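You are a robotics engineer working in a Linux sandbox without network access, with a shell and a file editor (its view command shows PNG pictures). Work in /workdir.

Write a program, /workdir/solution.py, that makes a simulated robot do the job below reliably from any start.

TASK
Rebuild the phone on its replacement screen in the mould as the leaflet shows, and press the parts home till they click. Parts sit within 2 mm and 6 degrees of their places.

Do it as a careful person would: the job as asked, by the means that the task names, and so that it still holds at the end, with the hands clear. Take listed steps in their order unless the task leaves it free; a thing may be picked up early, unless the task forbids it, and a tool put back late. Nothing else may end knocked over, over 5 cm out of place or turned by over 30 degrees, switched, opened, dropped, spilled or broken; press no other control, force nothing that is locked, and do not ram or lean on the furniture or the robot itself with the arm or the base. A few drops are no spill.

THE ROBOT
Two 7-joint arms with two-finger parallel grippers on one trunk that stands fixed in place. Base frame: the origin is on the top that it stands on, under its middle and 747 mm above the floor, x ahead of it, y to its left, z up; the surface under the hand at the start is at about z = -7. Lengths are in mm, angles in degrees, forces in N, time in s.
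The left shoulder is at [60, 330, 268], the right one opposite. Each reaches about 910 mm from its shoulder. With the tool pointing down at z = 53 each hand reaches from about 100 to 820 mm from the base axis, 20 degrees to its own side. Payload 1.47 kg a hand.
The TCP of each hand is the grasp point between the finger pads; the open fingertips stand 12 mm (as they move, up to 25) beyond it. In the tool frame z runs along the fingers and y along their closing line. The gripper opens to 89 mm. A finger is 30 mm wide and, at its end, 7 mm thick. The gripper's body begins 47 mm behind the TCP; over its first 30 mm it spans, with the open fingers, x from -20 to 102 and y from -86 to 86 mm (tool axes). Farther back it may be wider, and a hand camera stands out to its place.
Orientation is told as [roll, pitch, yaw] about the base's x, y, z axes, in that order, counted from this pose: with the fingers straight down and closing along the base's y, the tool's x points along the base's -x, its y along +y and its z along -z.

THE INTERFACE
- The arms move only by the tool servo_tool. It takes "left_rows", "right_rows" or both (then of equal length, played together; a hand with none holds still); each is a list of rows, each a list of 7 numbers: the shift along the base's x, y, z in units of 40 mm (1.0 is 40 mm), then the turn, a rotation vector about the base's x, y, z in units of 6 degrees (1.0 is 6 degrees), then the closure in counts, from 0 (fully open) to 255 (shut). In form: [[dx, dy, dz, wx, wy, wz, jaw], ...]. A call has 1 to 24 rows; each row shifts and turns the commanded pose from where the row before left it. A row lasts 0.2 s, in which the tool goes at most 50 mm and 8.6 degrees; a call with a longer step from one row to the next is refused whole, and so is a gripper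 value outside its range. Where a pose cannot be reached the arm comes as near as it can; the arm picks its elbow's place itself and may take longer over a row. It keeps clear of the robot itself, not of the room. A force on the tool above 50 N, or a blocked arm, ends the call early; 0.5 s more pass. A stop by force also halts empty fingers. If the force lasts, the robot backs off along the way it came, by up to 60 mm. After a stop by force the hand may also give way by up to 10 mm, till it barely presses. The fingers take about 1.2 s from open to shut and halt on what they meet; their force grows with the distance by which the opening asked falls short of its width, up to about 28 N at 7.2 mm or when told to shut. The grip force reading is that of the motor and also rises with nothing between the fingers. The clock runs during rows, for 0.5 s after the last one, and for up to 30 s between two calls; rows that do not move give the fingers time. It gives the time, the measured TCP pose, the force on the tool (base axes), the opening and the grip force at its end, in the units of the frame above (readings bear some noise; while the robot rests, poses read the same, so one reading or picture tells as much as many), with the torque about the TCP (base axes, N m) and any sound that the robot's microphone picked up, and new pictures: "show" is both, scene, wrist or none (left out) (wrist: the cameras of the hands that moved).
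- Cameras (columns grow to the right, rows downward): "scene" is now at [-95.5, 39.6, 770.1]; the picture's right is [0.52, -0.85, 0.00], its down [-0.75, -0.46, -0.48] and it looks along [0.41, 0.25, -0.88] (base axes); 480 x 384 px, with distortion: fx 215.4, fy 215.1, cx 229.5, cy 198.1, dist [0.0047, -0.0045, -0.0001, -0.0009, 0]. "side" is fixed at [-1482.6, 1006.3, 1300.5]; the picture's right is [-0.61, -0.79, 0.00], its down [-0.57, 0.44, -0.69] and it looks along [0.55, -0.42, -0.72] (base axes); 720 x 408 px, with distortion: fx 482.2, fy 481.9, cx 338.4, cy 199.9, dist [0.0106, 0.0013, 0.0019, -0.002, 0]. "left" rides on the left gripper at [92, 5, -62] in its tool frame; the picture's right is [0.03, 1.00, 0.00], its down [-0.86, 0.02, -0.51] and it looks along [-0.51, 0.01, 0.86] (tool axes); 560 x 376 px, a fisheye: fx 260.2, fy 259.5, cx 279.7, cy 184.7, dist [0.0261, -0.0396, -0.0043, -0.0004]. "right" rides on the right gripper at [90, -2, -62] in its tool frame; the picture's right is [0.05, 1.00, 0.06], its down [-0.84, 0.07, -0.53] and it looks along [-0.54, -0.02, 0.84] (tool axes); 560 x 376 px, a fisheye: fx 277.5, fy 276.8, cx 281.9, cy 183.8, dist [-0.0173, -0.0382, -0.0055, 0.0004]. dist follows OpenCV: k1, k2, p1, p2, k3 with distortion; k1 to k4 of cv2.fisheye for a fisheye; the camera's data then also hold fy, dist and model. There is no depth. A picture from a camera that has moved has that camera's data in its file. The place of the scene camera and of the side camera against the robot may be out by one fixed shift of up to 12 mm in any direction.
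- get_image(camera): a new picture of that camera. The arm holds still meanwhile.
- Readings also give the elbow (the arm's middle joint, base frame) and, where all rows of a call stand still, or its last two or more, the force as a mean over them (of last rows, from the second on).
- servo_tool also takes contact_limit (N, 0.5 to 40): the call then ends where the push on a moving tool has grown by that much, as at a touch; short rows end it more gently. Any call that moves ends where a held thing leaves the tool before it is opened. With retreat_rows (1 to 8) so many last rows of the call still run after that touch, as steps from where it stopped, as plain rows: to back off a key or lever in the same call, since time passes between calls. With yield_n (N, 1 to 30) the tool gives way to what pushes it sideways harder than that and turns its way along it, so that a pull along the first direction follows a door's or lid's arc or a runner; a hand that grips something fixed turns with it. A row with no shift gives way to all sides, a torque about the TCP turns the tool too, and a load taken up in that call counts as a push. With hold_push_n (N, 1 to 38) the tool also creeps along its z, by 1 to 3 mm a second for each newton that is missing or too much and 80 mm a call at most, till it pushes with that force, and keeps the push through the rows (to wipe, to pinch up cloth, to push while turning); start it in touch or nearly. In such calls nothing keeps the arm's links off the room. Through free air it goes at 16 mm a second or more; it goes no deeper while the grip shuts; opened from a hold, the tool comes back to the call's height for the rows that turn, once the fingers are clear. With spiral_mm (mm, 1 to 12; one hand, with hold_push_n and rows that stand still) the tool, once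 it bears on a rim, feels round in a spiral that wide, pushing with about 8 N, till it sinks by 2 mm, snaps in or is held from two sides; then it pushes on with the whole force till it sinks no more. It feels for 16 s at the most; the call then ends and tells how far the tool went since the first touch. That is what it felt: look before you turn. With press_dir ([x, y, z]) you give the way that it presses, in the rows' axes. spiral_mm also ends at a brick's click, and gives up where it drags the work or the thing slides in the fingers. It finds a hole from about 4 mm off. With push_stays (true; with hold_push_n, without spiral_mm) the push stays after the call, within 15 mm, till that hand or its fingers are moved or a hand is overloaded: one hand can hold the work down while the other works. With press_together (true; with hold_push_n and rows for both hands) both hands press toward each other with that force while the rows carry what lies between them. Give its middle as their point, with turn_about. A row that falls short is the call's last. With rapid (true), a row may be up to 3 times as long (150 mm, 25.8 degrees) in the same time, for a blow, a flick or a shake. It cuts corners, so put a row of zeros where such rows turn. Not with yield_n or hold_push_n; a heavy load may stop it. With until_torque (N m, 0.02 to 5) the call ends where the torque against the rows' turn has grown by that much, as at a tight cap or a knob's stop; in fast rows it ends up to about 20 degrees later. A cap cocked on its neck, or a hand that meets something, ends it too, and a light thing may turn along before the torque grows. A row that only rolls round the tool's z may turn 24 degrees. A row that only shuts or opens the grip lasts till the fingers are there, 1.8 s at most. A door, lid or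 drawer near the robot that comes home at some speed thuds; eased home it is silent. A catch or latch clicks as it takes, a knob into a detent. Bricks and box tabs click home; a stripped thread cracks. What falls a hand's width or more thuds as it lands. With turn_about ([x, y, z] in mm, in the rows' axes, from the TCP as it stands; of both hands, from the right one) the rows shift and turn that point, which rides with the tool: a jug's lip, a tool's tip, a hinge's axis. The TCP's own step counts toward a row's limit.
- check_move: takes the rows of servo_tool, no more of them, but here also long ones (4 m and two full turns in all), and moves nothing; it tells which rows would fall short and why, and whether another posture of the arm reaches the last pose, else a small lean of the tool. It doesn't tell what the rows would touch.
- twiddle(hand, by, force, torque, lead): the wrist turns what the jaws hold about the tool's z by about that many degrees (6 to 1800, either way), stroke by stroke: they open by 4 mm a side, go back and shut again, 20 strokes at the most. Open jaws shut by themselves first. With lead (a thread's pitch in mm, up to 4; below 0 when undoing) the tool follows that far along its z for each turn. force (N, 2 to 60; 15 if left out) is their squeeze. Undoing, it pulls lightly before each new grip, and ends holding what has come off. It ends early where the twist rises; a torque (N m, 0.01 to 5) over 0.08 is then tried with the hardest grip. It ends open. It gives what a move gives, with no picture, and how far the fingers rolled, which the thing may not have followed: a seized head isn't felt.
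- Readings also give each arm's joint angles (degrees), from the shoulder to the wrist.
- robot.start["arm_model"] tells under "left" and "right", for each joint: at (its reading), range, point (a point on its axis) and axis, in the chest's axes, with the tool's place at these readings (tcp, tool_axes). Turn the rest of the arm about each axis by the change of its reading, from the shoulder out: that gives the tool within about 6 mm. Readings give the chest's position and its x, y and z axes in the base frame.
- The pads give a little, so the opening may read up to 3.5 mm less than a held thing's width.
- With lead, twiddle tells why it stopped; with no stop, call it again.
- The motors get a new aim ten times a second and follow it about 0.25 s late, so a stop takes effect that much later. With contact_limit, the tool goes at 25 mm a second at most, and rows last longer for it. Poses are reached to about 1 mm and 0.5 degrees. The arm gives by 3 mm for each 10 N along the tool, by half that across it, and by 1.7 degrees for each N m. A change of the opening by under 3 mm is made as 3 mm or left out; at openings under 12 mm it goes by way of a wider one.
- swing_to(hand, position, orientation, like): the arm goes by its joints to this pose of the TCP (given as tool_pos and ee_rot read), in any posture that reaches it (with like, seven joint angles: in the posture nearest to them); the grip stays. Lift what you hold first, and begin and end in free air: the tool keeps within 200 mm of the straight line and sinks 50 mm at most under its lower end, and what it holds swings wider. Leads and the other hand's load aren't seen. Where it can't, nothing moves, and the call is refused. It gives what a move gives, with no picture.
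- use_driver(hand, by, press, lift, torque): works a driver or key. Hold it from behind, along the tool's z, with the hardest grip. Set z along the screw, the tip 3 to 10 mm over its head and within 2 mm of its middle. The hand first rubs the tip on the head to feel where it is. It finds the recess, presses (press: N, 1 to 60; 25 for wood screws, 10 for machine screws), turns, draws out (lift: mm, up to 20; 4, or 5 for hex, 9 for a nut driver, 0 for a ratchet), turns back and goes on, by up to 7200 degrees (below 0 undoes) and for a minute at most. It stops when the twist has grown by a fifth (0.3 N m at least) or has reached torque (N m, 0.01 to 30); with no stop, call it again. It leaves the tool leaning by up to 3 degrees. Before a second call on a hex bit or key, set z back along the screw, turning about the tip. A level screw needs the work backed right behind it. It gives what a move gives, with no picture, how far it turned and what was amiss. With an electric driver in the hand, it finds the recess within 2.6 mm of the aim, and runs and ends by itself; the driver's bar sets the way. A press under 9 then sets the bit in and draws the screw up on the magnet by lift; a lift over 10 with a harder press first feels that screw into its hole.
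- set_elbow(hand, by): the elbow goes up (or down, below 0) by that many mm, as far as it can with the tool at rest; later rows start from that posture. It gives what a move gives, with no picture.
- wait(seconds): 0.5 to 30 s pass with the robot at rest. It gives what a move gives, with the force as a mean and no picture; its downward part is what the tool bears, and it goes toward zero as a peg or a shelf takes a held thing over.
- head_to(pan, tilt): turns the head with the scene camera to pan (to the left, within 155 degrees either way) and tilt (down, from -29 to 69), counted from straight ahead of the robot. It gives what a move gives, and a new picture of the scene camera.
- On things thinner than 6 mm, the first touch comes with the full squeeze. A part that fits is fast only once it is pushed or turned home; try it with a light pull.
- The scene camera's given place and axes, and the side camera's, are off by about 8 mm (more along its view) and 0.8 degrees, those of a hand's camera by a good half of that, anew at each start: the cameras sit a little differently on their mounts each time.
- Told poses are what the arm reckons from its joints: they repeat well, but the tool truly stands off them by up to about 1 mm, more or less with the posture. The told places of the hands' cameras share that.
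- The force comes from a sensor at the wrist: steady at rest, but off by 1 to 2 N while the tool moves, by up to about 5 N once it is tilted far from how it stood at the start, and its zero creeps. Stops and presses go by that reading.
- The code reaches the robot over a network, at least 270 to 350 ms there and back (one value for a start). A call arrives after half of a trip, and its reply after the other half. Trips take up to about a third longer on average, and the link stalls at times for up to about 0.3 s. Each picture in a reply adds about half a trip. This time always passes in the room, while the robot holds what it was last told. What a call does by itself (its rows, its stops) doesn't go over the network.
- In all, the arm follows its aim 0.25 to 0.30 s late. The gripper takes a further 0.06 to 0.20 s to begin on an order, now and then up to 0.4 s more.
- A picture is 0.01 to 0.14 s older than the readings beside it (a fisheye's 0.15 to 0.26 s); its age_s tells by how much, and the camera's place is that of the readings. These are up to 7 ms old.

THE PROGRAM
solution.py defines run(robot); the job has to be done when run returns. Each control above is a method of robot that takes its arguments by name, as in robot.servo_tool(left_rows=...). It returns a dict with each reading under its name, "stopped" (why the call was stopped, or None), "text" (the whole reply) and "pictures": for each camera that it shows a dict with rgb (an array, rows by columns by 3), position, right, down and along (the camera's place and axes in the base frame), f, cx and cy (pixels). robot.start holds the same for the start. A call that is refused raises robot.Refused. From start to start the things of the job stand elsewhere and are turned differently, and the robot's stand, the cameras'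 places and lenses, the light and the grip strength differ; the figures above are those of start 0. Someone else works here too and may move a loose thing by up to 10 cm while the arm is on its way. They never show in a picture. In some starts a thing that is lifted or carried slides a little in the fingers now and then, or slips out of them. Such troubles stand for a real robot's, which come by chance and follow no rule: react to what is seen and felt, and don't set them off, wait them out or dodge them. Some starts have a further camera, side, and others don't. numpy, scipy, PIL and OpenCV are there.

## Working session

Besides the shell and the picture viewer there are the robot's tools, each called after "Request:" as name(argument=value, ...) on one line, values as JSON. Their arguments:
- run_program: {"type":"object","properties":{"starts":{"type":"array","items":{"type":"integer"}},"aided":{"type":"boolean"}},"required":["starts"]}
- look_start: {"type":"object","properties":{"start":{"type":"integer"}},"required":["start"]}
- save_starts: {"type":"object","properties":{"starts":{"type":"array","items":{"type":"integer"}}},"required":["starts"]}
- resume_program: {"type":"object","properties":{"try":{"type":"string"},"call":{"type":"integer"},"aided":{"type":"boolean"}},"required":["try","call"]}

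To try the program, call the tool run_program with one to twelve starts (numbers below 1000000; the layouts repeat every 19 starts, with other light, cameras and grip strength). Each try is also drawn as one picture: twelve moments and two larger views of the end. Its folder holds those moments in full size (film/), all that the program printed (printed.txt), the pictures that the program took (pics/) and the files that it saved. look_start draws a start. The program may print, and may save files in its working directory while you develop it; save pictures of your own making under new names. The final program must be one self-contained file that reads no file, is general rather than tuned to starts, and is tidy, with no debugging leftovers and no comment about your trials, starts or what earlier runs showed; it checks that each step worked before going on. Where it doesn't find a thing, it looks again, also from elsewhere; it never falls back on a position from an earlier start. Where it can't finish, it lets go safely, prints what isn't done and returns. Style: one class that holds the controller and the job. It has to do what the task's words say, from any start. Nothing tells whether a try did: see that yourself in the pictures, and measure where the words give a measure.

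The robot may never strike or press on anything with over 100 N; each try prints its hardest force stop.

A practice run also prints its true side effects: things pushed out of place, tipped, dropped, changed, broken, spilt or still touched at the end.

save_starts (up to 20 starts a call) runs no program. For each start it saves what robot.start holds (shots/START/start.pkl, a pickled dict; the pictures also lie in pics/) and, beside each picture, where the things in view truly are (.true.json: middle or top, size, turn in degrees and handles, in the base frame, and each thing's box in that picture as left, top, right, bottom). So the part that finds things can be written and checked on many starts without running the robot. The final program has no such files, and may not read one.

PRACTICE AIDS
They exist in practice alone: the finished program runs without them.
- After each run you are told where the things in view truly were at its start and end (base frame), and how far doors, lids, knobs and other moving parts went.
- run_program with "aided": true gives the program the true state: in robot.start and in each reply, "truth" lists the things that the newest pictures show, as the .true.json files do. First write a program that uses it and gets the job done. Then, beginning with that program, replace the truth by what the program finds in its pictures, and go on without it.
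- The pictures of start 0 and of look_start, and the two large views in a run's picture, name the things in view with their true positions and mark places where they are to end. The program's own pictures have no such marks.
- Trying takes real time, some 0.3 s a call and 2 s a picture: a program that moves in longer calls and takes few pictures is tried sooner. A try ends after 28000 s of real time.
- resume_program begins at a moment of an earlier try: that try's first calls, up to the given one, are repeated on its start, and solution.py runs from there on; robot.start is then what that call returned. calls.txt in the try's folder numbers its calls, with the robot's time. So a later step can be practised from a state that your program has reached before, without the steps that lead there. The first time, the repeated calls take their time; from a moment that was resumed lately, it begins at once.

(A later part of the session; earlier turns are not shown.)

View /workdir/v/a.png

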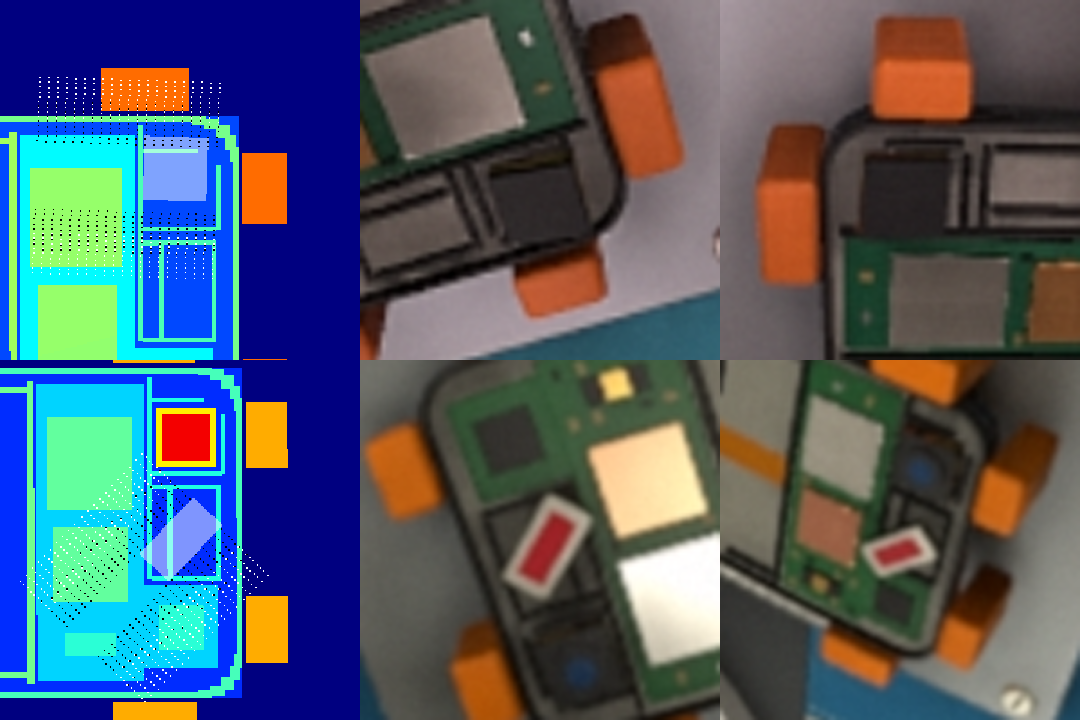

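```bash
cd /workdir && wc -l src/* && cat src/p6_job.py
```

```text
    14 src/p0_head.py
   122 src/p1_models.py
    64 src/p1b_consts.py
   154 src/p2_helpers.py
   335 src/p3_vision.py
   257 src/p4_motion.py
   347 src/p5_find.py
   575 src/p6_job.py
  1868 total

    # ---- Planning a grip ----

    def fingertips(self, tool, opening, slack=0.0):
        """Points on the ends of both fingers, and within some slack round them."""
        reach, z = FINGER_WIDTH / 2 + slack / 4, -self.tip_length(opening)
        tip = lattice((-reach, opening / 2 + 0.3, z), (reach, opening / 2 + FINGER_END + slack, z), (21, 9, 1))
        return carry(tool, np.r_[tip, tip * (1, -1, 1)])

    def pad_edges(self, tool, width):
        """Points along both fingertips, just within the width that they close on."""
        reach, z = FINGER_WIDTH / 2, -self.tip_length(width)
        edge = np.linspace((-reach, width / 2 - 1.5, z), (reach, width / 2 - 1.5, z), 21)
        return carry(tool, np.r_[edge, edge * (1, -1, 1)])

    def overlap(self, points, model, pose):
        """How far each of some points would have to rise to be clear of a thing."""
        local = carry(np.linalg.inv(pose), points)[:, None] / self.scale
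        low, high = model.boxes[:, 0], model.boxes[:, 1]
        over = ((local[..., :2] > low[:, :2]) & (local[..., :2] < high[:, :2])).all(-1)
        return np.max((high[:, 2] - local[..., 2]) * over, axis=1, initial=0.0) * self.scale

    def neighbours(self, hand, name, points):
        """How far each of some points near a part would have to rise to be clear of the mould and the other parts."""
        place = self.places[name]
        things = [(self.model(other), pose) for other, pose in self.places.items()
                  if other != name and apart(pose[:3, 3], place[:3, 3]) < 130]
        things += [self.backdrop(hand, place)] if self.backdrop(hand, place) else []
        return np.max([np.zeros(len(points))] + [self.overlap(points, *thing) for thing in things], axis=0)

    def clutter(self, hand, name, points):
        """The same with the dark rests and their pale pedestals, as the last close pictures show them."""
        rises, pad = [self.neighbours(hand, name, points)], self.mould[hand][2, 3] + self.rest_rise

        def within(thing, pose, margin):
            local = carry(np.linalg.inv(levelled(pose)), points)[:, :2]
            return (np.abs(local) < self.model(thing).corners.max(0)[:2] * self.scale + margin).all(1)

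        bare = ~within("mould", self.mould[hand], 3) & ~within(name, self.places[name], 1.5)
        at_stand = np.any([within(other, stand, 35) for other, stand in self.stands.items()], axis=0)
        for level, where in ((TRAY, bare), (PEDESTAL, bare & at_stand)):
            for shot, pale in self.close_shots:
                seen = self.sample(shot, at_height(points[:, :2], pad + level)[None], 2)[0][0]
                darkest, palest = (25, pale + 12) if level == TRAY else (pale, 255)
                where = where & (np.ptp(seen, axis=1) < 15) & (darkest < seen[:, 1]) & (seen[:, 1] < palest)
            rises.append((pad + level - points[:, 2]) * where * bool(self.close_shots))
        return np.max(rises, axis=0)

    def fallen(self, hand, name):
        """Tells whether a part lies anywhere but level on a pedestal."""
        place = self.places[name]
        height = place[2, 3] - self.mould[hand][2, 3] + 2 * (name == "cover")  # The cover's rim hangs down.
        return bool(self.roll[name] or tilt_of(place) > 6 or abs(height - PEDESTAL) > 4.2)

    def overhangs(self, hand, name, tool, width):
        """Tells whether a small part is wider than its pedestal between the fingers, so that they can go deeper."""
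        across = np.abs(turn([0, 0, yaw_of(tool) - self.row_heading])[:2, 1])
        pedestal = 0.8 * self.scale * np.ptp(self.model(name).corners, axis=0)[:2] @ across
        return name in POCKETED and not self.fallen(hand, name) and pedestal < 0.96 * width

    def lies_thin(self, hand, name):
        """Tells whether a board or a sheet lies flat on the ground, too low for the pads."""
        return name in THIN and self.fallen(hand, name) and tilt_of(self.places[name]) < 4

    def floor_under(self, name):
        return carry(self.places[name], self.model(name).corners * self.scale)[:, 2].min()

    def release_pose(self, hand, name, grip, width):
        """The lowest pose that holds a part over its seat and touches nothing, and the part's fall from there.

        Where the hand has to lean, the part's low edge is set over its place and the rest falls flat.
        """
        seat, corners = self.seat(hand, name), self.model(name).corners * self.scale
        tool = self.leaned_in_reach(hand, seat @ grip)
        gaps = carry(tool @ np.linalg.inv(grip), corners) - carry(seat, corners)
        gaps = gaps[corners[:, 2] == 0]
        tool[:3, 3] -= gaps[gaps[:, 2].argmin()]
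        lift = self.overlap(self.fingertips(tool, width, 2.5), *self.backdrop(hand, seat)).max()
        return raised(tool, lift), lift + np.ptp(gaps[:, 2]) / 2

    def grip_pose(self, name, grip, flip, shift, pitch, roll, pinch):
        """The tool's pose in a part's axes for one of its grips, leaned so that both pads still hold it.

        In a pinch the low corners of the fingertips hold it instead.
        """
        yaw, x, y, width, depth = grip
        tips = pose_at((x * self.scale, y * self.scale, -depth), yaw + flip)
        if shift:
            tips = tips @ pose_at((shift + np.linalg.inv(tips)[0, 3], 0, 0))
        if pitch:
            way = np.sign(pitch)
            span = way * carry(np.linalg.inv(tips), self.model(name).corners * self.scale)[:, 0]
            sink = min(np.ptp(span), 12) / 2 * np.tan(np.radians(abs(pitch)))
            corner = (way * min(span.max() + 1, FINGER_WIDTH / 2), 0, -sink)
            if pinch:
                corner = (way * (span.mean() + 2), 0, depth)
            tips = tips @ pose_at(corner, axes=turn([0, pitch, 0])) @ pose_at((-way * FINGER_WIDTH / 2, 0, 0))
        sink = width / 2 * np.tan(np.radians(abs(roll)))
        return moved(tips, (0, 0, -sink, roll, 0, 0)) @ pose_at((0, 0, self.tip_length(width * self.scale)))

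    def ways(self, hand, name):
        """The ways in which a hand can take a part to its seat, the best first."""
        place, seat, fallen = self.places[name], self.seat(hand, name), self.fallen(hand, name)
        parking = self.parking(OTHER[hand], [place[:3, 3], seat[:3, 3]])[0]
        leans = sorted(product(range(-24, 25, 3), range(-9, 10, 3)), key=lambda lean: abs(lean[0]) + 2 * abs(lean[1]))
        shifts = (0, -9, 9, -13, 13, -17, 17)[:1 if not fallen else 5 if name in POCKETED else 7]
        styles = [(shift, False) for shift in shifts] + [(0, True)] * self.lies_thin(hand, name)
        grips = [grip for grip in GRIPS[name] if self.roll[name] != 90 or grip[0] == 0]
        found = []
        for (rank, grip), flip, (shift, pinch) in product(enumerate(grips), (0, 180), styles):
            width, least = grip[3] * self.scale, np.inf
            for pitch, roll in leans:
                effort = abs(pitch) / 12 + abs(roll) * (0.1 + width / 200)
                if effort + np.hypot(pitch, roll) / 5 > least + 1 or (pinch and (abs(pitch) < 12 or roll)):
                    continue
                hold, put = self.grip_pose(name, grip, flip, shift, pitch, roll, pinch), None
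                for spin in range(0, 360, max(self.model(name).symmetry, 30 if fallen else 15)):
                    take = place @ pose_at((0, 0, 0), spin) @ hold
                    if self.strain(hand, take) == np.inf:
                        continue
                    if put is None:
                        put, fall = self.release_pose(hand, name, hold, width)
                    ease = effort + self.strain(hand, take) + self.strain(hand, put)
                    least = min(least, ease)
                    if ease < min(least + 3, np.inf):
                        keys = [(name, rank, (yaw_of(take) + 15) % 180 // 30), (name, rank, hand, flip, shift, spin)]
                        risk = self.risk(hand, name, grip, take, pinch)
                        cost = ease + risk + fall / 2 + abs(shift) / 15 + 1.5 * sum(map(self.tried.count, keys))
                        found.append(SimpleNamespace(cost=cost + parking, risk=risk,
                                                     note=(rank, flip, shift, spin, pitch, roll, round(float(fall), 1), round(tilt_of(put))),  # DEV
                                                     keys=keys, grip=hold, take=take, put=put, width=width))
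        return sorted(found, key=lambda way: way.cost)

    def risk(self, hand, name, grip, take, pinch):
        """What speaks against a grip: that the fingers are held up, so that they would ride over the part's edge."""
        width, fallen = grip[3] * self.scale, self.fallen(hand, name)
        ground = self.floor_under(name) if fallen else -np.inf

        def rises(obstacles, points):
            heights = obstacles(hand, name, points)
            return np.sort(heights * (points[:, 2] + heights > ground + 1.3))

        tips, faces = self.fingertips(take, width, 5.0), self.pad_edges(take, width)
        held_up = max(rises(self.clutter, tips)[-4], rises(self.neighbours, np.r_[tips, faces])[-1],
                      ground - tips[:, 2].min(), 0)
        narrow = fallen and rises(self.neighbours, self.fingertips(take, width, 12.0))[-1] > held_up + 5
        depths = np.split(self.overlap(faces, self.model(name), self.places[name]) - held_up, 2)
        bite = min(np.percentile(depth[depth > 0], 70) if depth.max() > 0.5 else 0 for depth in depths)
        if name in THIN and self.roll[name]:
            bite = min(bite, 1.2)  # An overturned board slopes down to the ground on one side.
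        bite += 1.5 * (pinch and bite > 0)
        crosswise = (grip != GRIPS[name][0] and not fallen) * (4 if name in THIN else 1)
        crosswise += name in POCKETED and not fallen and not self.overhangs(hand, name, take, width)
        return 3 * max(2.7 - bite, 0) + width / 25 * (bite < 2.6) + 4 * (bite < 1.8) + crosswise + 2 * narrow

    def over(self, hand, tool, opening, height, load=((0, 0, 0),)):
        """A pose shifted up or down till the fingertips, and the corners of a load, are a height over the pad."""
        points = np.r_[self.fingertips(tool, opening), carry(tool, load)]
        return raised(tool, self.mould[hand][2, 3] + height - points[:, 2].min())

    def choose_way(self, hand, name):
        """The best way to take a part that the arm says it can go, if there is one."""
        for way in self.ways(hand, name)[:16]:
            start, end = (self.over(hand, pose, way.width, CARRY) for pose in (way.take, way.put))
            across = self.route(hand, end, 0, start)
            if self.can_go(hand, [start, way.take, start] + across[::len(across) // 10 + 1] + [end, way.put]):
                print("  way", hand, way.note, round(way.cost, 1), "risk", round(way.risk, 1), "r", round(self.polar(hand, way.take[:3, 3])[0]), round(self.polar(hand, way.put[:3, 3])[0]))  # DEV
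                return way
            print("  no way", way.note)  # DEV
            self.tried.append(way.keys[1])
        return None

    def rear_spot(self, name, place, bearing, aside):
        """The spot just behind the top edge of a part from which it can be pushed toward a bearing."""
        model = self.model(name)
        middle = place @ pose_at(model.boxes[0].mean(0) * (1, 1, 0) * self.scale, bearing - yaw_of(place))
        lane = lattice((-70, aside - FINGER_END, 0), (0, aside + FINGER_END, 0), (141, 7, 1))
        heights = self.overlap(carry(middle, lane), model, place)
        rear = np.argmin(lane[:, 0] * (heights > 0))
        return carry(middle, (lane[rear, 0] - 2.2, aside, heights[rear] - 1))

    def rested(self, hand, pose, spot, on_edge):
        """A pose leaned into reach, with the lowest corner or edge of the shut fingers on a spot."""
        for _ in range(4):
            pose = self.leaned_in_reach(hand, pose, 7.0)
            tilt = tilt_of(pose)
            if on_edge and tilt > 1.5:
                pose = pose @ pose_at((0, 0, 0), wrap(np.degrees(np.arctan2(pose[2, 1], pose[2, 0])), 180))
            tips = self.fingertips(pose, 0)
            lowest = tips[tips[:, 2] <= tips[:, 2].min() + min(0.03 * tilt, 0.3)].mean(0)
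            pose[:3, 3] += (spot - lowest) * ((1, 1, 1) if tilt > 1.5 else (0, 0, 1))
        return pose

    def resting_poses(self, hand, name, place, bearing=None):
        """The ways in which the shut fingers can rest on a part and on nothing else, the best first.

        A corner of theirs would tip a small part, so leaning fingers lay an edge across it. To push a part toward
        a bearing they may lean on its rear edge, like a wedge, instead of on its top.
        """
        yaw, x, y = PRESSES.get(name, (0, 0, 0))
        model, at_seat, found = self.model(name), self.at_seat(self.working, name), []
        top = carry(place, np.r_[model.boxes[0].mean(0)[:2], model.corners[:, 2].max()] * self.scale)
        styles = [(top, yaw_of(place) + yaw + 90 * quarter, 0 if at_seat else 18, quarter % 2) for quarter in range(4)]
        if bearing is not None:
            on_rest = abs(self.floor_under(name) - self.mould[hand][2, 3] - self.rest_rise - TRAY) < 2.5
            gain = 12 if on_rest else 4 if name in POCKETED or not at_seat else -1
            for aside in (0, -6, 6)[:3 if gain < 0 else 1]:
                rear, cost = self.rear_spot(name, place, bearing, aside), abs(aside) / 6 - gain
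                styles += [(rear, bearing + 180, WEDGE, cost), (rear, bearing, -WEDGE, cost + 1)]
        for number, (spot, heading, pitch, cost) in enumerate(styles):
            middle = carry(place, (x * self.scale, y * self.scale, 0)) if number in (0, 2) else spot
            key, wedge = (name, "rest", hand, number), number > 3
            pose = self.rested(hand, moved(pose_at(middle, heading), (0, 0, 0, 0, pitch, 0)), spot,
                               name in POCKETED and not pitch)
            rubbing = self.clutter(hand, name, self.fingertips(pose, 0, 0.5)).max()
            cost += self.strain(hand, pose) + 3 * min(rubbing, 6) + 15 * (wedge and tilt_of(pose) < WEDGE - 8)
            cost += 3 * self.tried.count(key) + 2 * self.tried.count((name, "nudge", wedge)) * (bearing is not None)
            found.append(SimpleNamespace(pose=pose, cost=cost, key=key, wedge=wedge))
        return sorted(found, key=lambda way: way.cost)

    def open_ground(self, hand, name):
        """A pose near a hemmed-in part to which it can be slid, with more room for the fingers."""
        place, corners = levelled(self.places[name]), self.model(name).corners * self.scale
        floor = raised(place, self.floor_under(name) + 2 - place[2, 3])
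        body, room = (carry(floor, lattice(corners.min(0) - margin, corners.max(0) + margin, (15, 15, 1)) * (1, 1, 0))
                      for margin in (0, 14))
< truncated lines 237-320 >
...          raise RuntimeError(f"the fingers missed the {name}")
        return moved(way.grip, slip * (1, 0, 1, 0, 1, 0))

    def bring(self, hand, name, grip, width):
        """Carries a part low over the work till it hangs over its seat, and takes a picture of it there."""
        put, held = self.release_pose(hand, name, grip, width)[0], np.linalg.inv(grip)
        load = carry(held, self.model(name).corners * self.scale)
        start, end, hover = (self.over(hand, pose, width, height, load)
                             for pose, height in ((self.aim[hand], CARRY), (put, CARRY), (put, HOVER)))
        poses = self.line(self.aim[hand], start, 6.0) + [start]
        poses += self.crossing(hand, start, end, self.wrist_now(hand), 25.0) + [end] + self.line(end, hover, 4.0)
        arrived = self.play(hand, poses + [hover] * 4, show="wrist")
        reached = np.argmin([apart(pose[:3, 3], self.tool(hand)[:3, 3]) for pose in poses])
        self.trails[name] = [(pose @ held)[:3, 3] for pose in poses[reached::-1]]
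        self.tried, self.attempts, self.misses[name], self.last_seen[name] = [], 0, [], len(self.album)
        if not arrived or self.opening(hand) < width - 4:
            del self.places[name]
            raise RuntimeError(f"the {name} did not get to the mould")
        self.places[name] = self.tool(hand) @ held
        self.trim(hand)
        return self.shot(hand)

    def lay_in(self, hand, name, shot, width):
        """Measures a held part and its seat in one picture, lowers the part and lets go of it."""
        guess = self.places[name]
        self.measure_phone(hand, [self.without(shot, name, guess)])
        shot.dimmest = 0.3
        along = np.abs(guess[:3, :3].T @ shot.tool[:3, :3])
        match = self.settle_fit([shot], name, guess, (*(along @ (2.0, 0.3, 0.3)), 0.7), self.backdrop(hand, guess),
                                tilt=(along @ (1.0, 6.0, 0.0))[:2])
        # One picture cannot tell a small part's slight slide in the fingers from its height in them.
        slid = np.abs(between(guess, match.pose)[:3]).max() > (2.3 if name in POCKETED else 0.9)
        part = match.pose if match.likeness > (0.4 if slid else 1 if name in POCKETED else LIKE) else guess
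        print("  held", round(match.likeness, 2), round(match.visible, 2), between(guess, match.pose).round(2), "phone", between(np.eye(4), self.phone).round(2)[[0, 1, 5]], end=" ")  # DEV
        self.record("held", name, [shot], guess=guess, pose=match.pose, likeness=match.likeness)  # DEV
        grip = np.linalg.inv(part) @ shot.tool
        fall = self.release_pose(hand, name, grip, width)[1]  # DEV
        goal = raised(self.release_pose(hand, name, grip, width)[0], 0.5)
        aim = goal.copy()
        for _ in range(5):
            above = raised(aim, max(3.0, self.aim[hand][2, 3] - aim[2, 3]))
            touched = self.feel(hand, above, 3.0) or self.feel(hand, aim, 1.5)
            error = self.tool(hand)[:2, 3] - goal[:2, 3]
            if touched or np.linalg.norm(error) < 0.3:
                break
            aim[:2, 3] -= error / 2
        print("put", _, touched, (self.tool(hand) - goal)[:3, 3].round(2), "fall", round(fall, 1))  # DEV
        self.let_go(hand)
        self.places[name] = raised(self.seat(hand, name), TRAY - POST if self.roll[name] else 1.0)

    def let_go(self, hand):
        """Opens the fingers just enough to free what they hold, and lifts them clear."""
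        self.jaws(hand, max(self.opening(hand) + 7, 14.0))
        self.lift_clear(hand)

    def lift_clear(self, hand):
        above = self.over(hand, self.aim[hand], self.opening(hand), CARRY + 9)
        if above[2, 3] > self.aim[hand][2, 3] and not self.play(hand, self.line(self.aim[hand], above, 6.0)):
            self.back_off(hand)

    def pushed(self, hand, pose, depth):
        """A pose aimed into the work, and a little toward the shoulder, as a loaded arm creeps outward."""
        inward = unit(self.shoulder(hand) - pose[:2, 3])
        return pose_at(np.r_[0.3 * inward, -1] * depth) @ pose

    def choose_rest(self, hand, name, ways, step=(0, 0)):
        """The best way to rest the fingers on a part that the arm says it can go, with a step aside and up again."""
        for way in ways:
            above, aside = self.over(hand, way.pose, 0, CARRY + 9), pose_at((*step, 0))
            if way.cost < np.inf and self.can_go(hand, [above, way.pose, aside @ way.pose, aside @ above]):
                print("  rest", way.key[2:], round(way.cost, 1), end=" ")  # DEV
                self.tried.append(way.key)
                return way
            self.tried += [way.key] * 3
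        raise RuntimeError(f"the {hand} hand cannot reach the {name}")

    def touch(self, hand, name, pose):
        """Sets the shut fingers on a part, and gives the force that they read in free air."""
        self.jaws(hand, 0)
        self.travel(hand, self.over(hand, pose, 0, CARRY + 2))
        rest = self.force(hand)
        if not (self.feel(hand, raised(pose, 6), 3.0) or self.feel(hand, raised(pose, -6))):
            raise RuntimeError(f"the fingers do not feel the {name}")
        self.spot = pose  # DEV
        print(" touch", round(tilt_of(pose)), round(self.tool(hand)[2, 3] - pose[2, 3], 2), end=" ")  # DEV
        if self.tool(hand)[2, 3] - pose[2, 3] > 5 + tilt_of(self.places[name]) / 4:
            raise RuntimeError(f"something is in the way of the {name}")
        return rest

    def slide(self, hand, name, goal, beyond=0.0):
        """Slides a part to a pose, with the fingers resting on it and going on by some way beyond."""
        place = self.lying(hand, name)
        step = goal[:2, 3] - place[:2, 3]
        bearing, beyond = (np.degrees(np.arctan2(*step[::-1])), beyond) if np.linalg.norm(step) > 0.4 else (None, 0)
        way = self.choose_rest(hand, name, self.resting_poses(hand, name, place, bearing), step)
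        self.touch(hand, name, way.pose)
        self.tried.remove(way.key)
        depth = 0 if way.wedge else SLIDE_DEPTH + min(self.tried.count((name, "nudge", False)), 2)
        self.tried.append((name, "nudge", way.wedge))
        start = self.pushed(hand, self.tool(hand), depth)
        if way.wedge:
            motion, beyond = pose_at((*step, 0)), max(beyond, 1.5)
        else:
            motion = levelled(goal) @ np.linalg.inv(levelled(place))
        end = pose_at((*beyond * unit(step), -motion[2, 3])) @ motion @ start
        self.play(hand, [start] * 2)
        self.play(hand, self.line(start, end, 1.5) + [end] * 2, contact_limit=8.0)
        print("slid", between(start, end).round(1)[[0, 1, 5]], between(start, self.tool(hand)).round(1)[[0, 1, 2, 5]], self.force(hand))  # DEV
        self.lift_clear(hand)
        self.places[name] = goal.copy()

    def press(self, hand, name, limit):
        """Presses a part straight down, harder step by step, till it clicks or the force is at a limit.

        A part that has popped out of its clip before is pressed on a little beyond the click.
        """
        sounds = len(self.clip_sounds)
        way = self.choose_rest(hand, name, self.resting_poses(hand, name, self.seat(hand, name)))
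        rest, touch = self.touch(hand, name, way.pose), self.tool(hand)
        self.tried.remove(way.key)
        for _ in range(20):
            push = self.force(hand) - rest
            if len(self.clip_sounds) > sounds:
                limit = min(limit, push[2] + LIGHT_PRESS * bool(sounds))
            if push[2] >= limit:
                break
            step = float(np.clip((min(limit, 30.0) + 2 - push[2]) / 2.6, 1.0, 2.0))
            if not self.play(hand, [pose_at((*0.15 * push[:2], 0)) @ self.pushed(hand, self.aim[hand], step)] * 2):
                break
        print("pressed", (self.force(hand) - rest).round(), (self.tool(hand) - self.spot)[:3, 3].round(2), self.clicked)  # DEV
        if len(self.clip_sounds) == sounds and name not in UNCLIPPED:
            self.wiggle(hand, touch)
        self.play(hand, self.line(self.aim[hand], raised(touch, 2), 3.0))
        self.lift_clear(hand)

    def wiggle(self, hand, touch):
        """Eases a press off in small circles, so that a part that has caught on an edge slips in."""
        poses = self.line(self.aim[hand], touch, 0.5)[4:]
        self.play(hand, [pose_at(turn([0, 0, 45 * k]) @ (0.5 + 0.13 * (touch - pose)[2, 3], 0, 0)) @ pose
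                         for k, pose in enumerate(poses)])
        print("  wiggled", self.clicked)  # DEV

    def recover(self, hand):
        """Sets down whatever a hand still holds, and lifts the hand clear."""
        if self.jaw[hand] == 255 and self.opening(hand) > 3:
            if self.force(hand)[2] < 4:
                ground = self.over(hand, self.aim[hand], self.opening(hand), MAT)
                self.play(hand, self.line(self.aim[hand], ground, 2.0), contact_limit=2.0)
            self.let_go(hand)
        self.lift_clear(hand)

    # ---- The job ----

    def hand_for(self, name):
        """The hand that is best placed for the next thing to do with a part."""
        def cost(hand):
            if self.at_seat(self.working, name):
                effort = self.resting_poses(hand, name, self.seat(hand, name))[0].cost
            else:
                effort = min((way.cost for way in self.ways(hand, name)), default=np.inf)
            return effort + 1.5 * (hand != self.working), self.polar(hand, self.places[name][:3, 3])[0]
        return min(HANDS, key=cost)

    def fetch(self, hand, name, sure):
        """Lays a part in its seat or, where the fingers cannot get round it, slides it into the open first."""
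        self.attempts += 1
        if self.attempts % 5 == 0 and (self.roll[name] or not sure):
            self.misses[name].append(self.places.pop(name)[:3, 3])
            return "looked"
        way = self.choose_way(hand, name)
        hemmed_in = not way or way.risk > 10 or self.attempts % 4 == 0
        if hemmed_in and self.fallen(hand, name) and not self.at_seat(hand, name):
            self.slide(hand, name, self.open_ground(hand, name))
            self.tried = [key for key in self.tried if key[1] == "slide"]
            return "slid"
        if not way:
            raise RuntimeError(f"the {hand} hand cannot take the {name} to its seat")
        grip, self.clip_sounds = self.pick(hand, name, way), []
        self.lay_in(hand, name, self.bring(hand, name, grip, way.width), way.width)
        return "laid in"

    def advance(self, name, steps):
        """Looks at a part and does the next thing that it needs after some steps. Gives the name of that step."""
        if name not in self.places:
            self.look_round(name)
        self.close_shots = []
        hand = self.hand_for(name)
        if steps == ["none"]:
            self.overview(*self.on_table(self.places[name][:3, 3])[:2] * 0.55, hand)
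        credit = self.locate(hand, name)
        if self.clicked and (credit < VERY_LIKE or self.at_seat(hand, name)):
            print("  offset", credit and self.offset(hand, name).round(2))  # DEV
            return "home"  # A click counts unless the part is plainly seen elsewhere.
        if not credit:
            return "looked"
        if not self.at_seat(hand, name):
            return self.fetch(hand, name, credit > SURE)
        offset = self.offset(hand, name)
        print("  offset", offset.round(2), "phone", between(np.eye(4), self.phone).round(2)[[0, 1, 5]])  # DEV
        shift = np.hypot(*offset[:2]) + abs(np.radians(offset[5])) * np.abs(self.model(name).corners).max() / 2
        flat = offset[2] < (1.0 if name in UNCLIPPED else 2.3) and np.hypot(*offset[3:5]) < 5
        presses = steps[-2:].count("pressed") * (steps[-1] == "pressed")
        slack = 0.5 * (flat and steps.count("nudged") >= 3)  # A flat part that will not budge is held by its seat.
        if presses and name in UNCLIPPED and flat and shift < 1.3 + slack:
            return "home"
        stuck = set(steps[-7:]) <= {"nudged", "pressed", "failed"} and not flat
        if stuck and len(steps) % 3 == 0 and name not in POCKETED:
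            return self.fetch(hand, name, True)
        if shift > (1.1 + slack, 0.6, 0.0)[presses] or abs(offset[5]) > 5 + 3 * (steps[-3:] == ["nudged"] * 3):
            beyond = 0.3 + 1.5 * (name in POCKETED and not flat) + 0.7 * steps[-3:].count("nudged")
            self.slide(hand, name, raised(self.seat(hand, name), 1.0), beyond)
            return "nudged"
        self.press(hand, name, LIGHT_PRESS if name in UNCLIPPED else FULL_PRESS)
        return "pressed"

    def install(self, name, last_step="none"):
        """Works on one part till it is heard to click, or seen to lie flat, in its place."""
        steps, self.clip_sounds, self.tried, self.attempts = [last_step], [], [], 0
        print("==", name, self.reading["clock"])  # DEV
        while steps[-1] != "home":
            if len(steps) > 30:
                raise RuntimeError(f"the {name} would not go home")
            try:
                steps.append(self.advance(name, steps))
            except SETBACKS as setback:
                print(f"Trying again: {setback}.")
                self.recover(self.working)
                steps.append("failed")
        self.seated.append(name)
        self.places.pop(name, None)

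    def check_loose_parts(self):
        """Sees that the small parts without a clip still lie in their pockets."""
        for name in sorted(set(UNCLIPPED) & set(POCKETED)):
            self.seated.remove(name)
            self.places[name] = self.seat(self.working, name)
            self.install(name, "pressed")

    def build(self):
        try:
            for hand in HANDS:
                self.park(hand)
            self.find_mould()
            for hand in sorted(HANDS, key=lambda hand: abs(self.polar(hand, self.mould[hand][:3, 3])[0] - 450)):
                self.calibrate(hand)
                if np.allclose(self.mount[OTHER[hand]], np.eye(4)):
                    self.mould[OTHER[hand]], self.scales[OTHER[hand]] = self.mould[hand].copy(), self.scale
            self.survey()
            for name in ORDER[:-1]:
                self.install(name)
            self.check_loose_parts()
            self.install(ORDER[-1])
        except (*SETBACKS, LookupError, self.robot.Refused) as setback:
            print(f"Stopped: {setback}. Not done: {', '.join(name for name in ORDER if name not in self.seated)}.")
            if self.mould:
                self.recover(self.working)
        self.park(self.working)
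        print("END", self.reading["clock"], len(self.seated))  # DEV


def run(robot):
    np.set_printoptions(suppress=True, linewidth=200, legacy="1.25")  # DEV
    import builtins; log = open("log.txt", "w", buffering=1)  # DEV
    def tee(*a, **k): builtins.print(*a, **k, file=log); str(a[0]).startswith(("Trying", "Stopped", "!!!", "END")) and builtins.print(*a)  # DEV
    globals()["print"] = tee  # DEV
    PhoneBuilder(robot).build()
```

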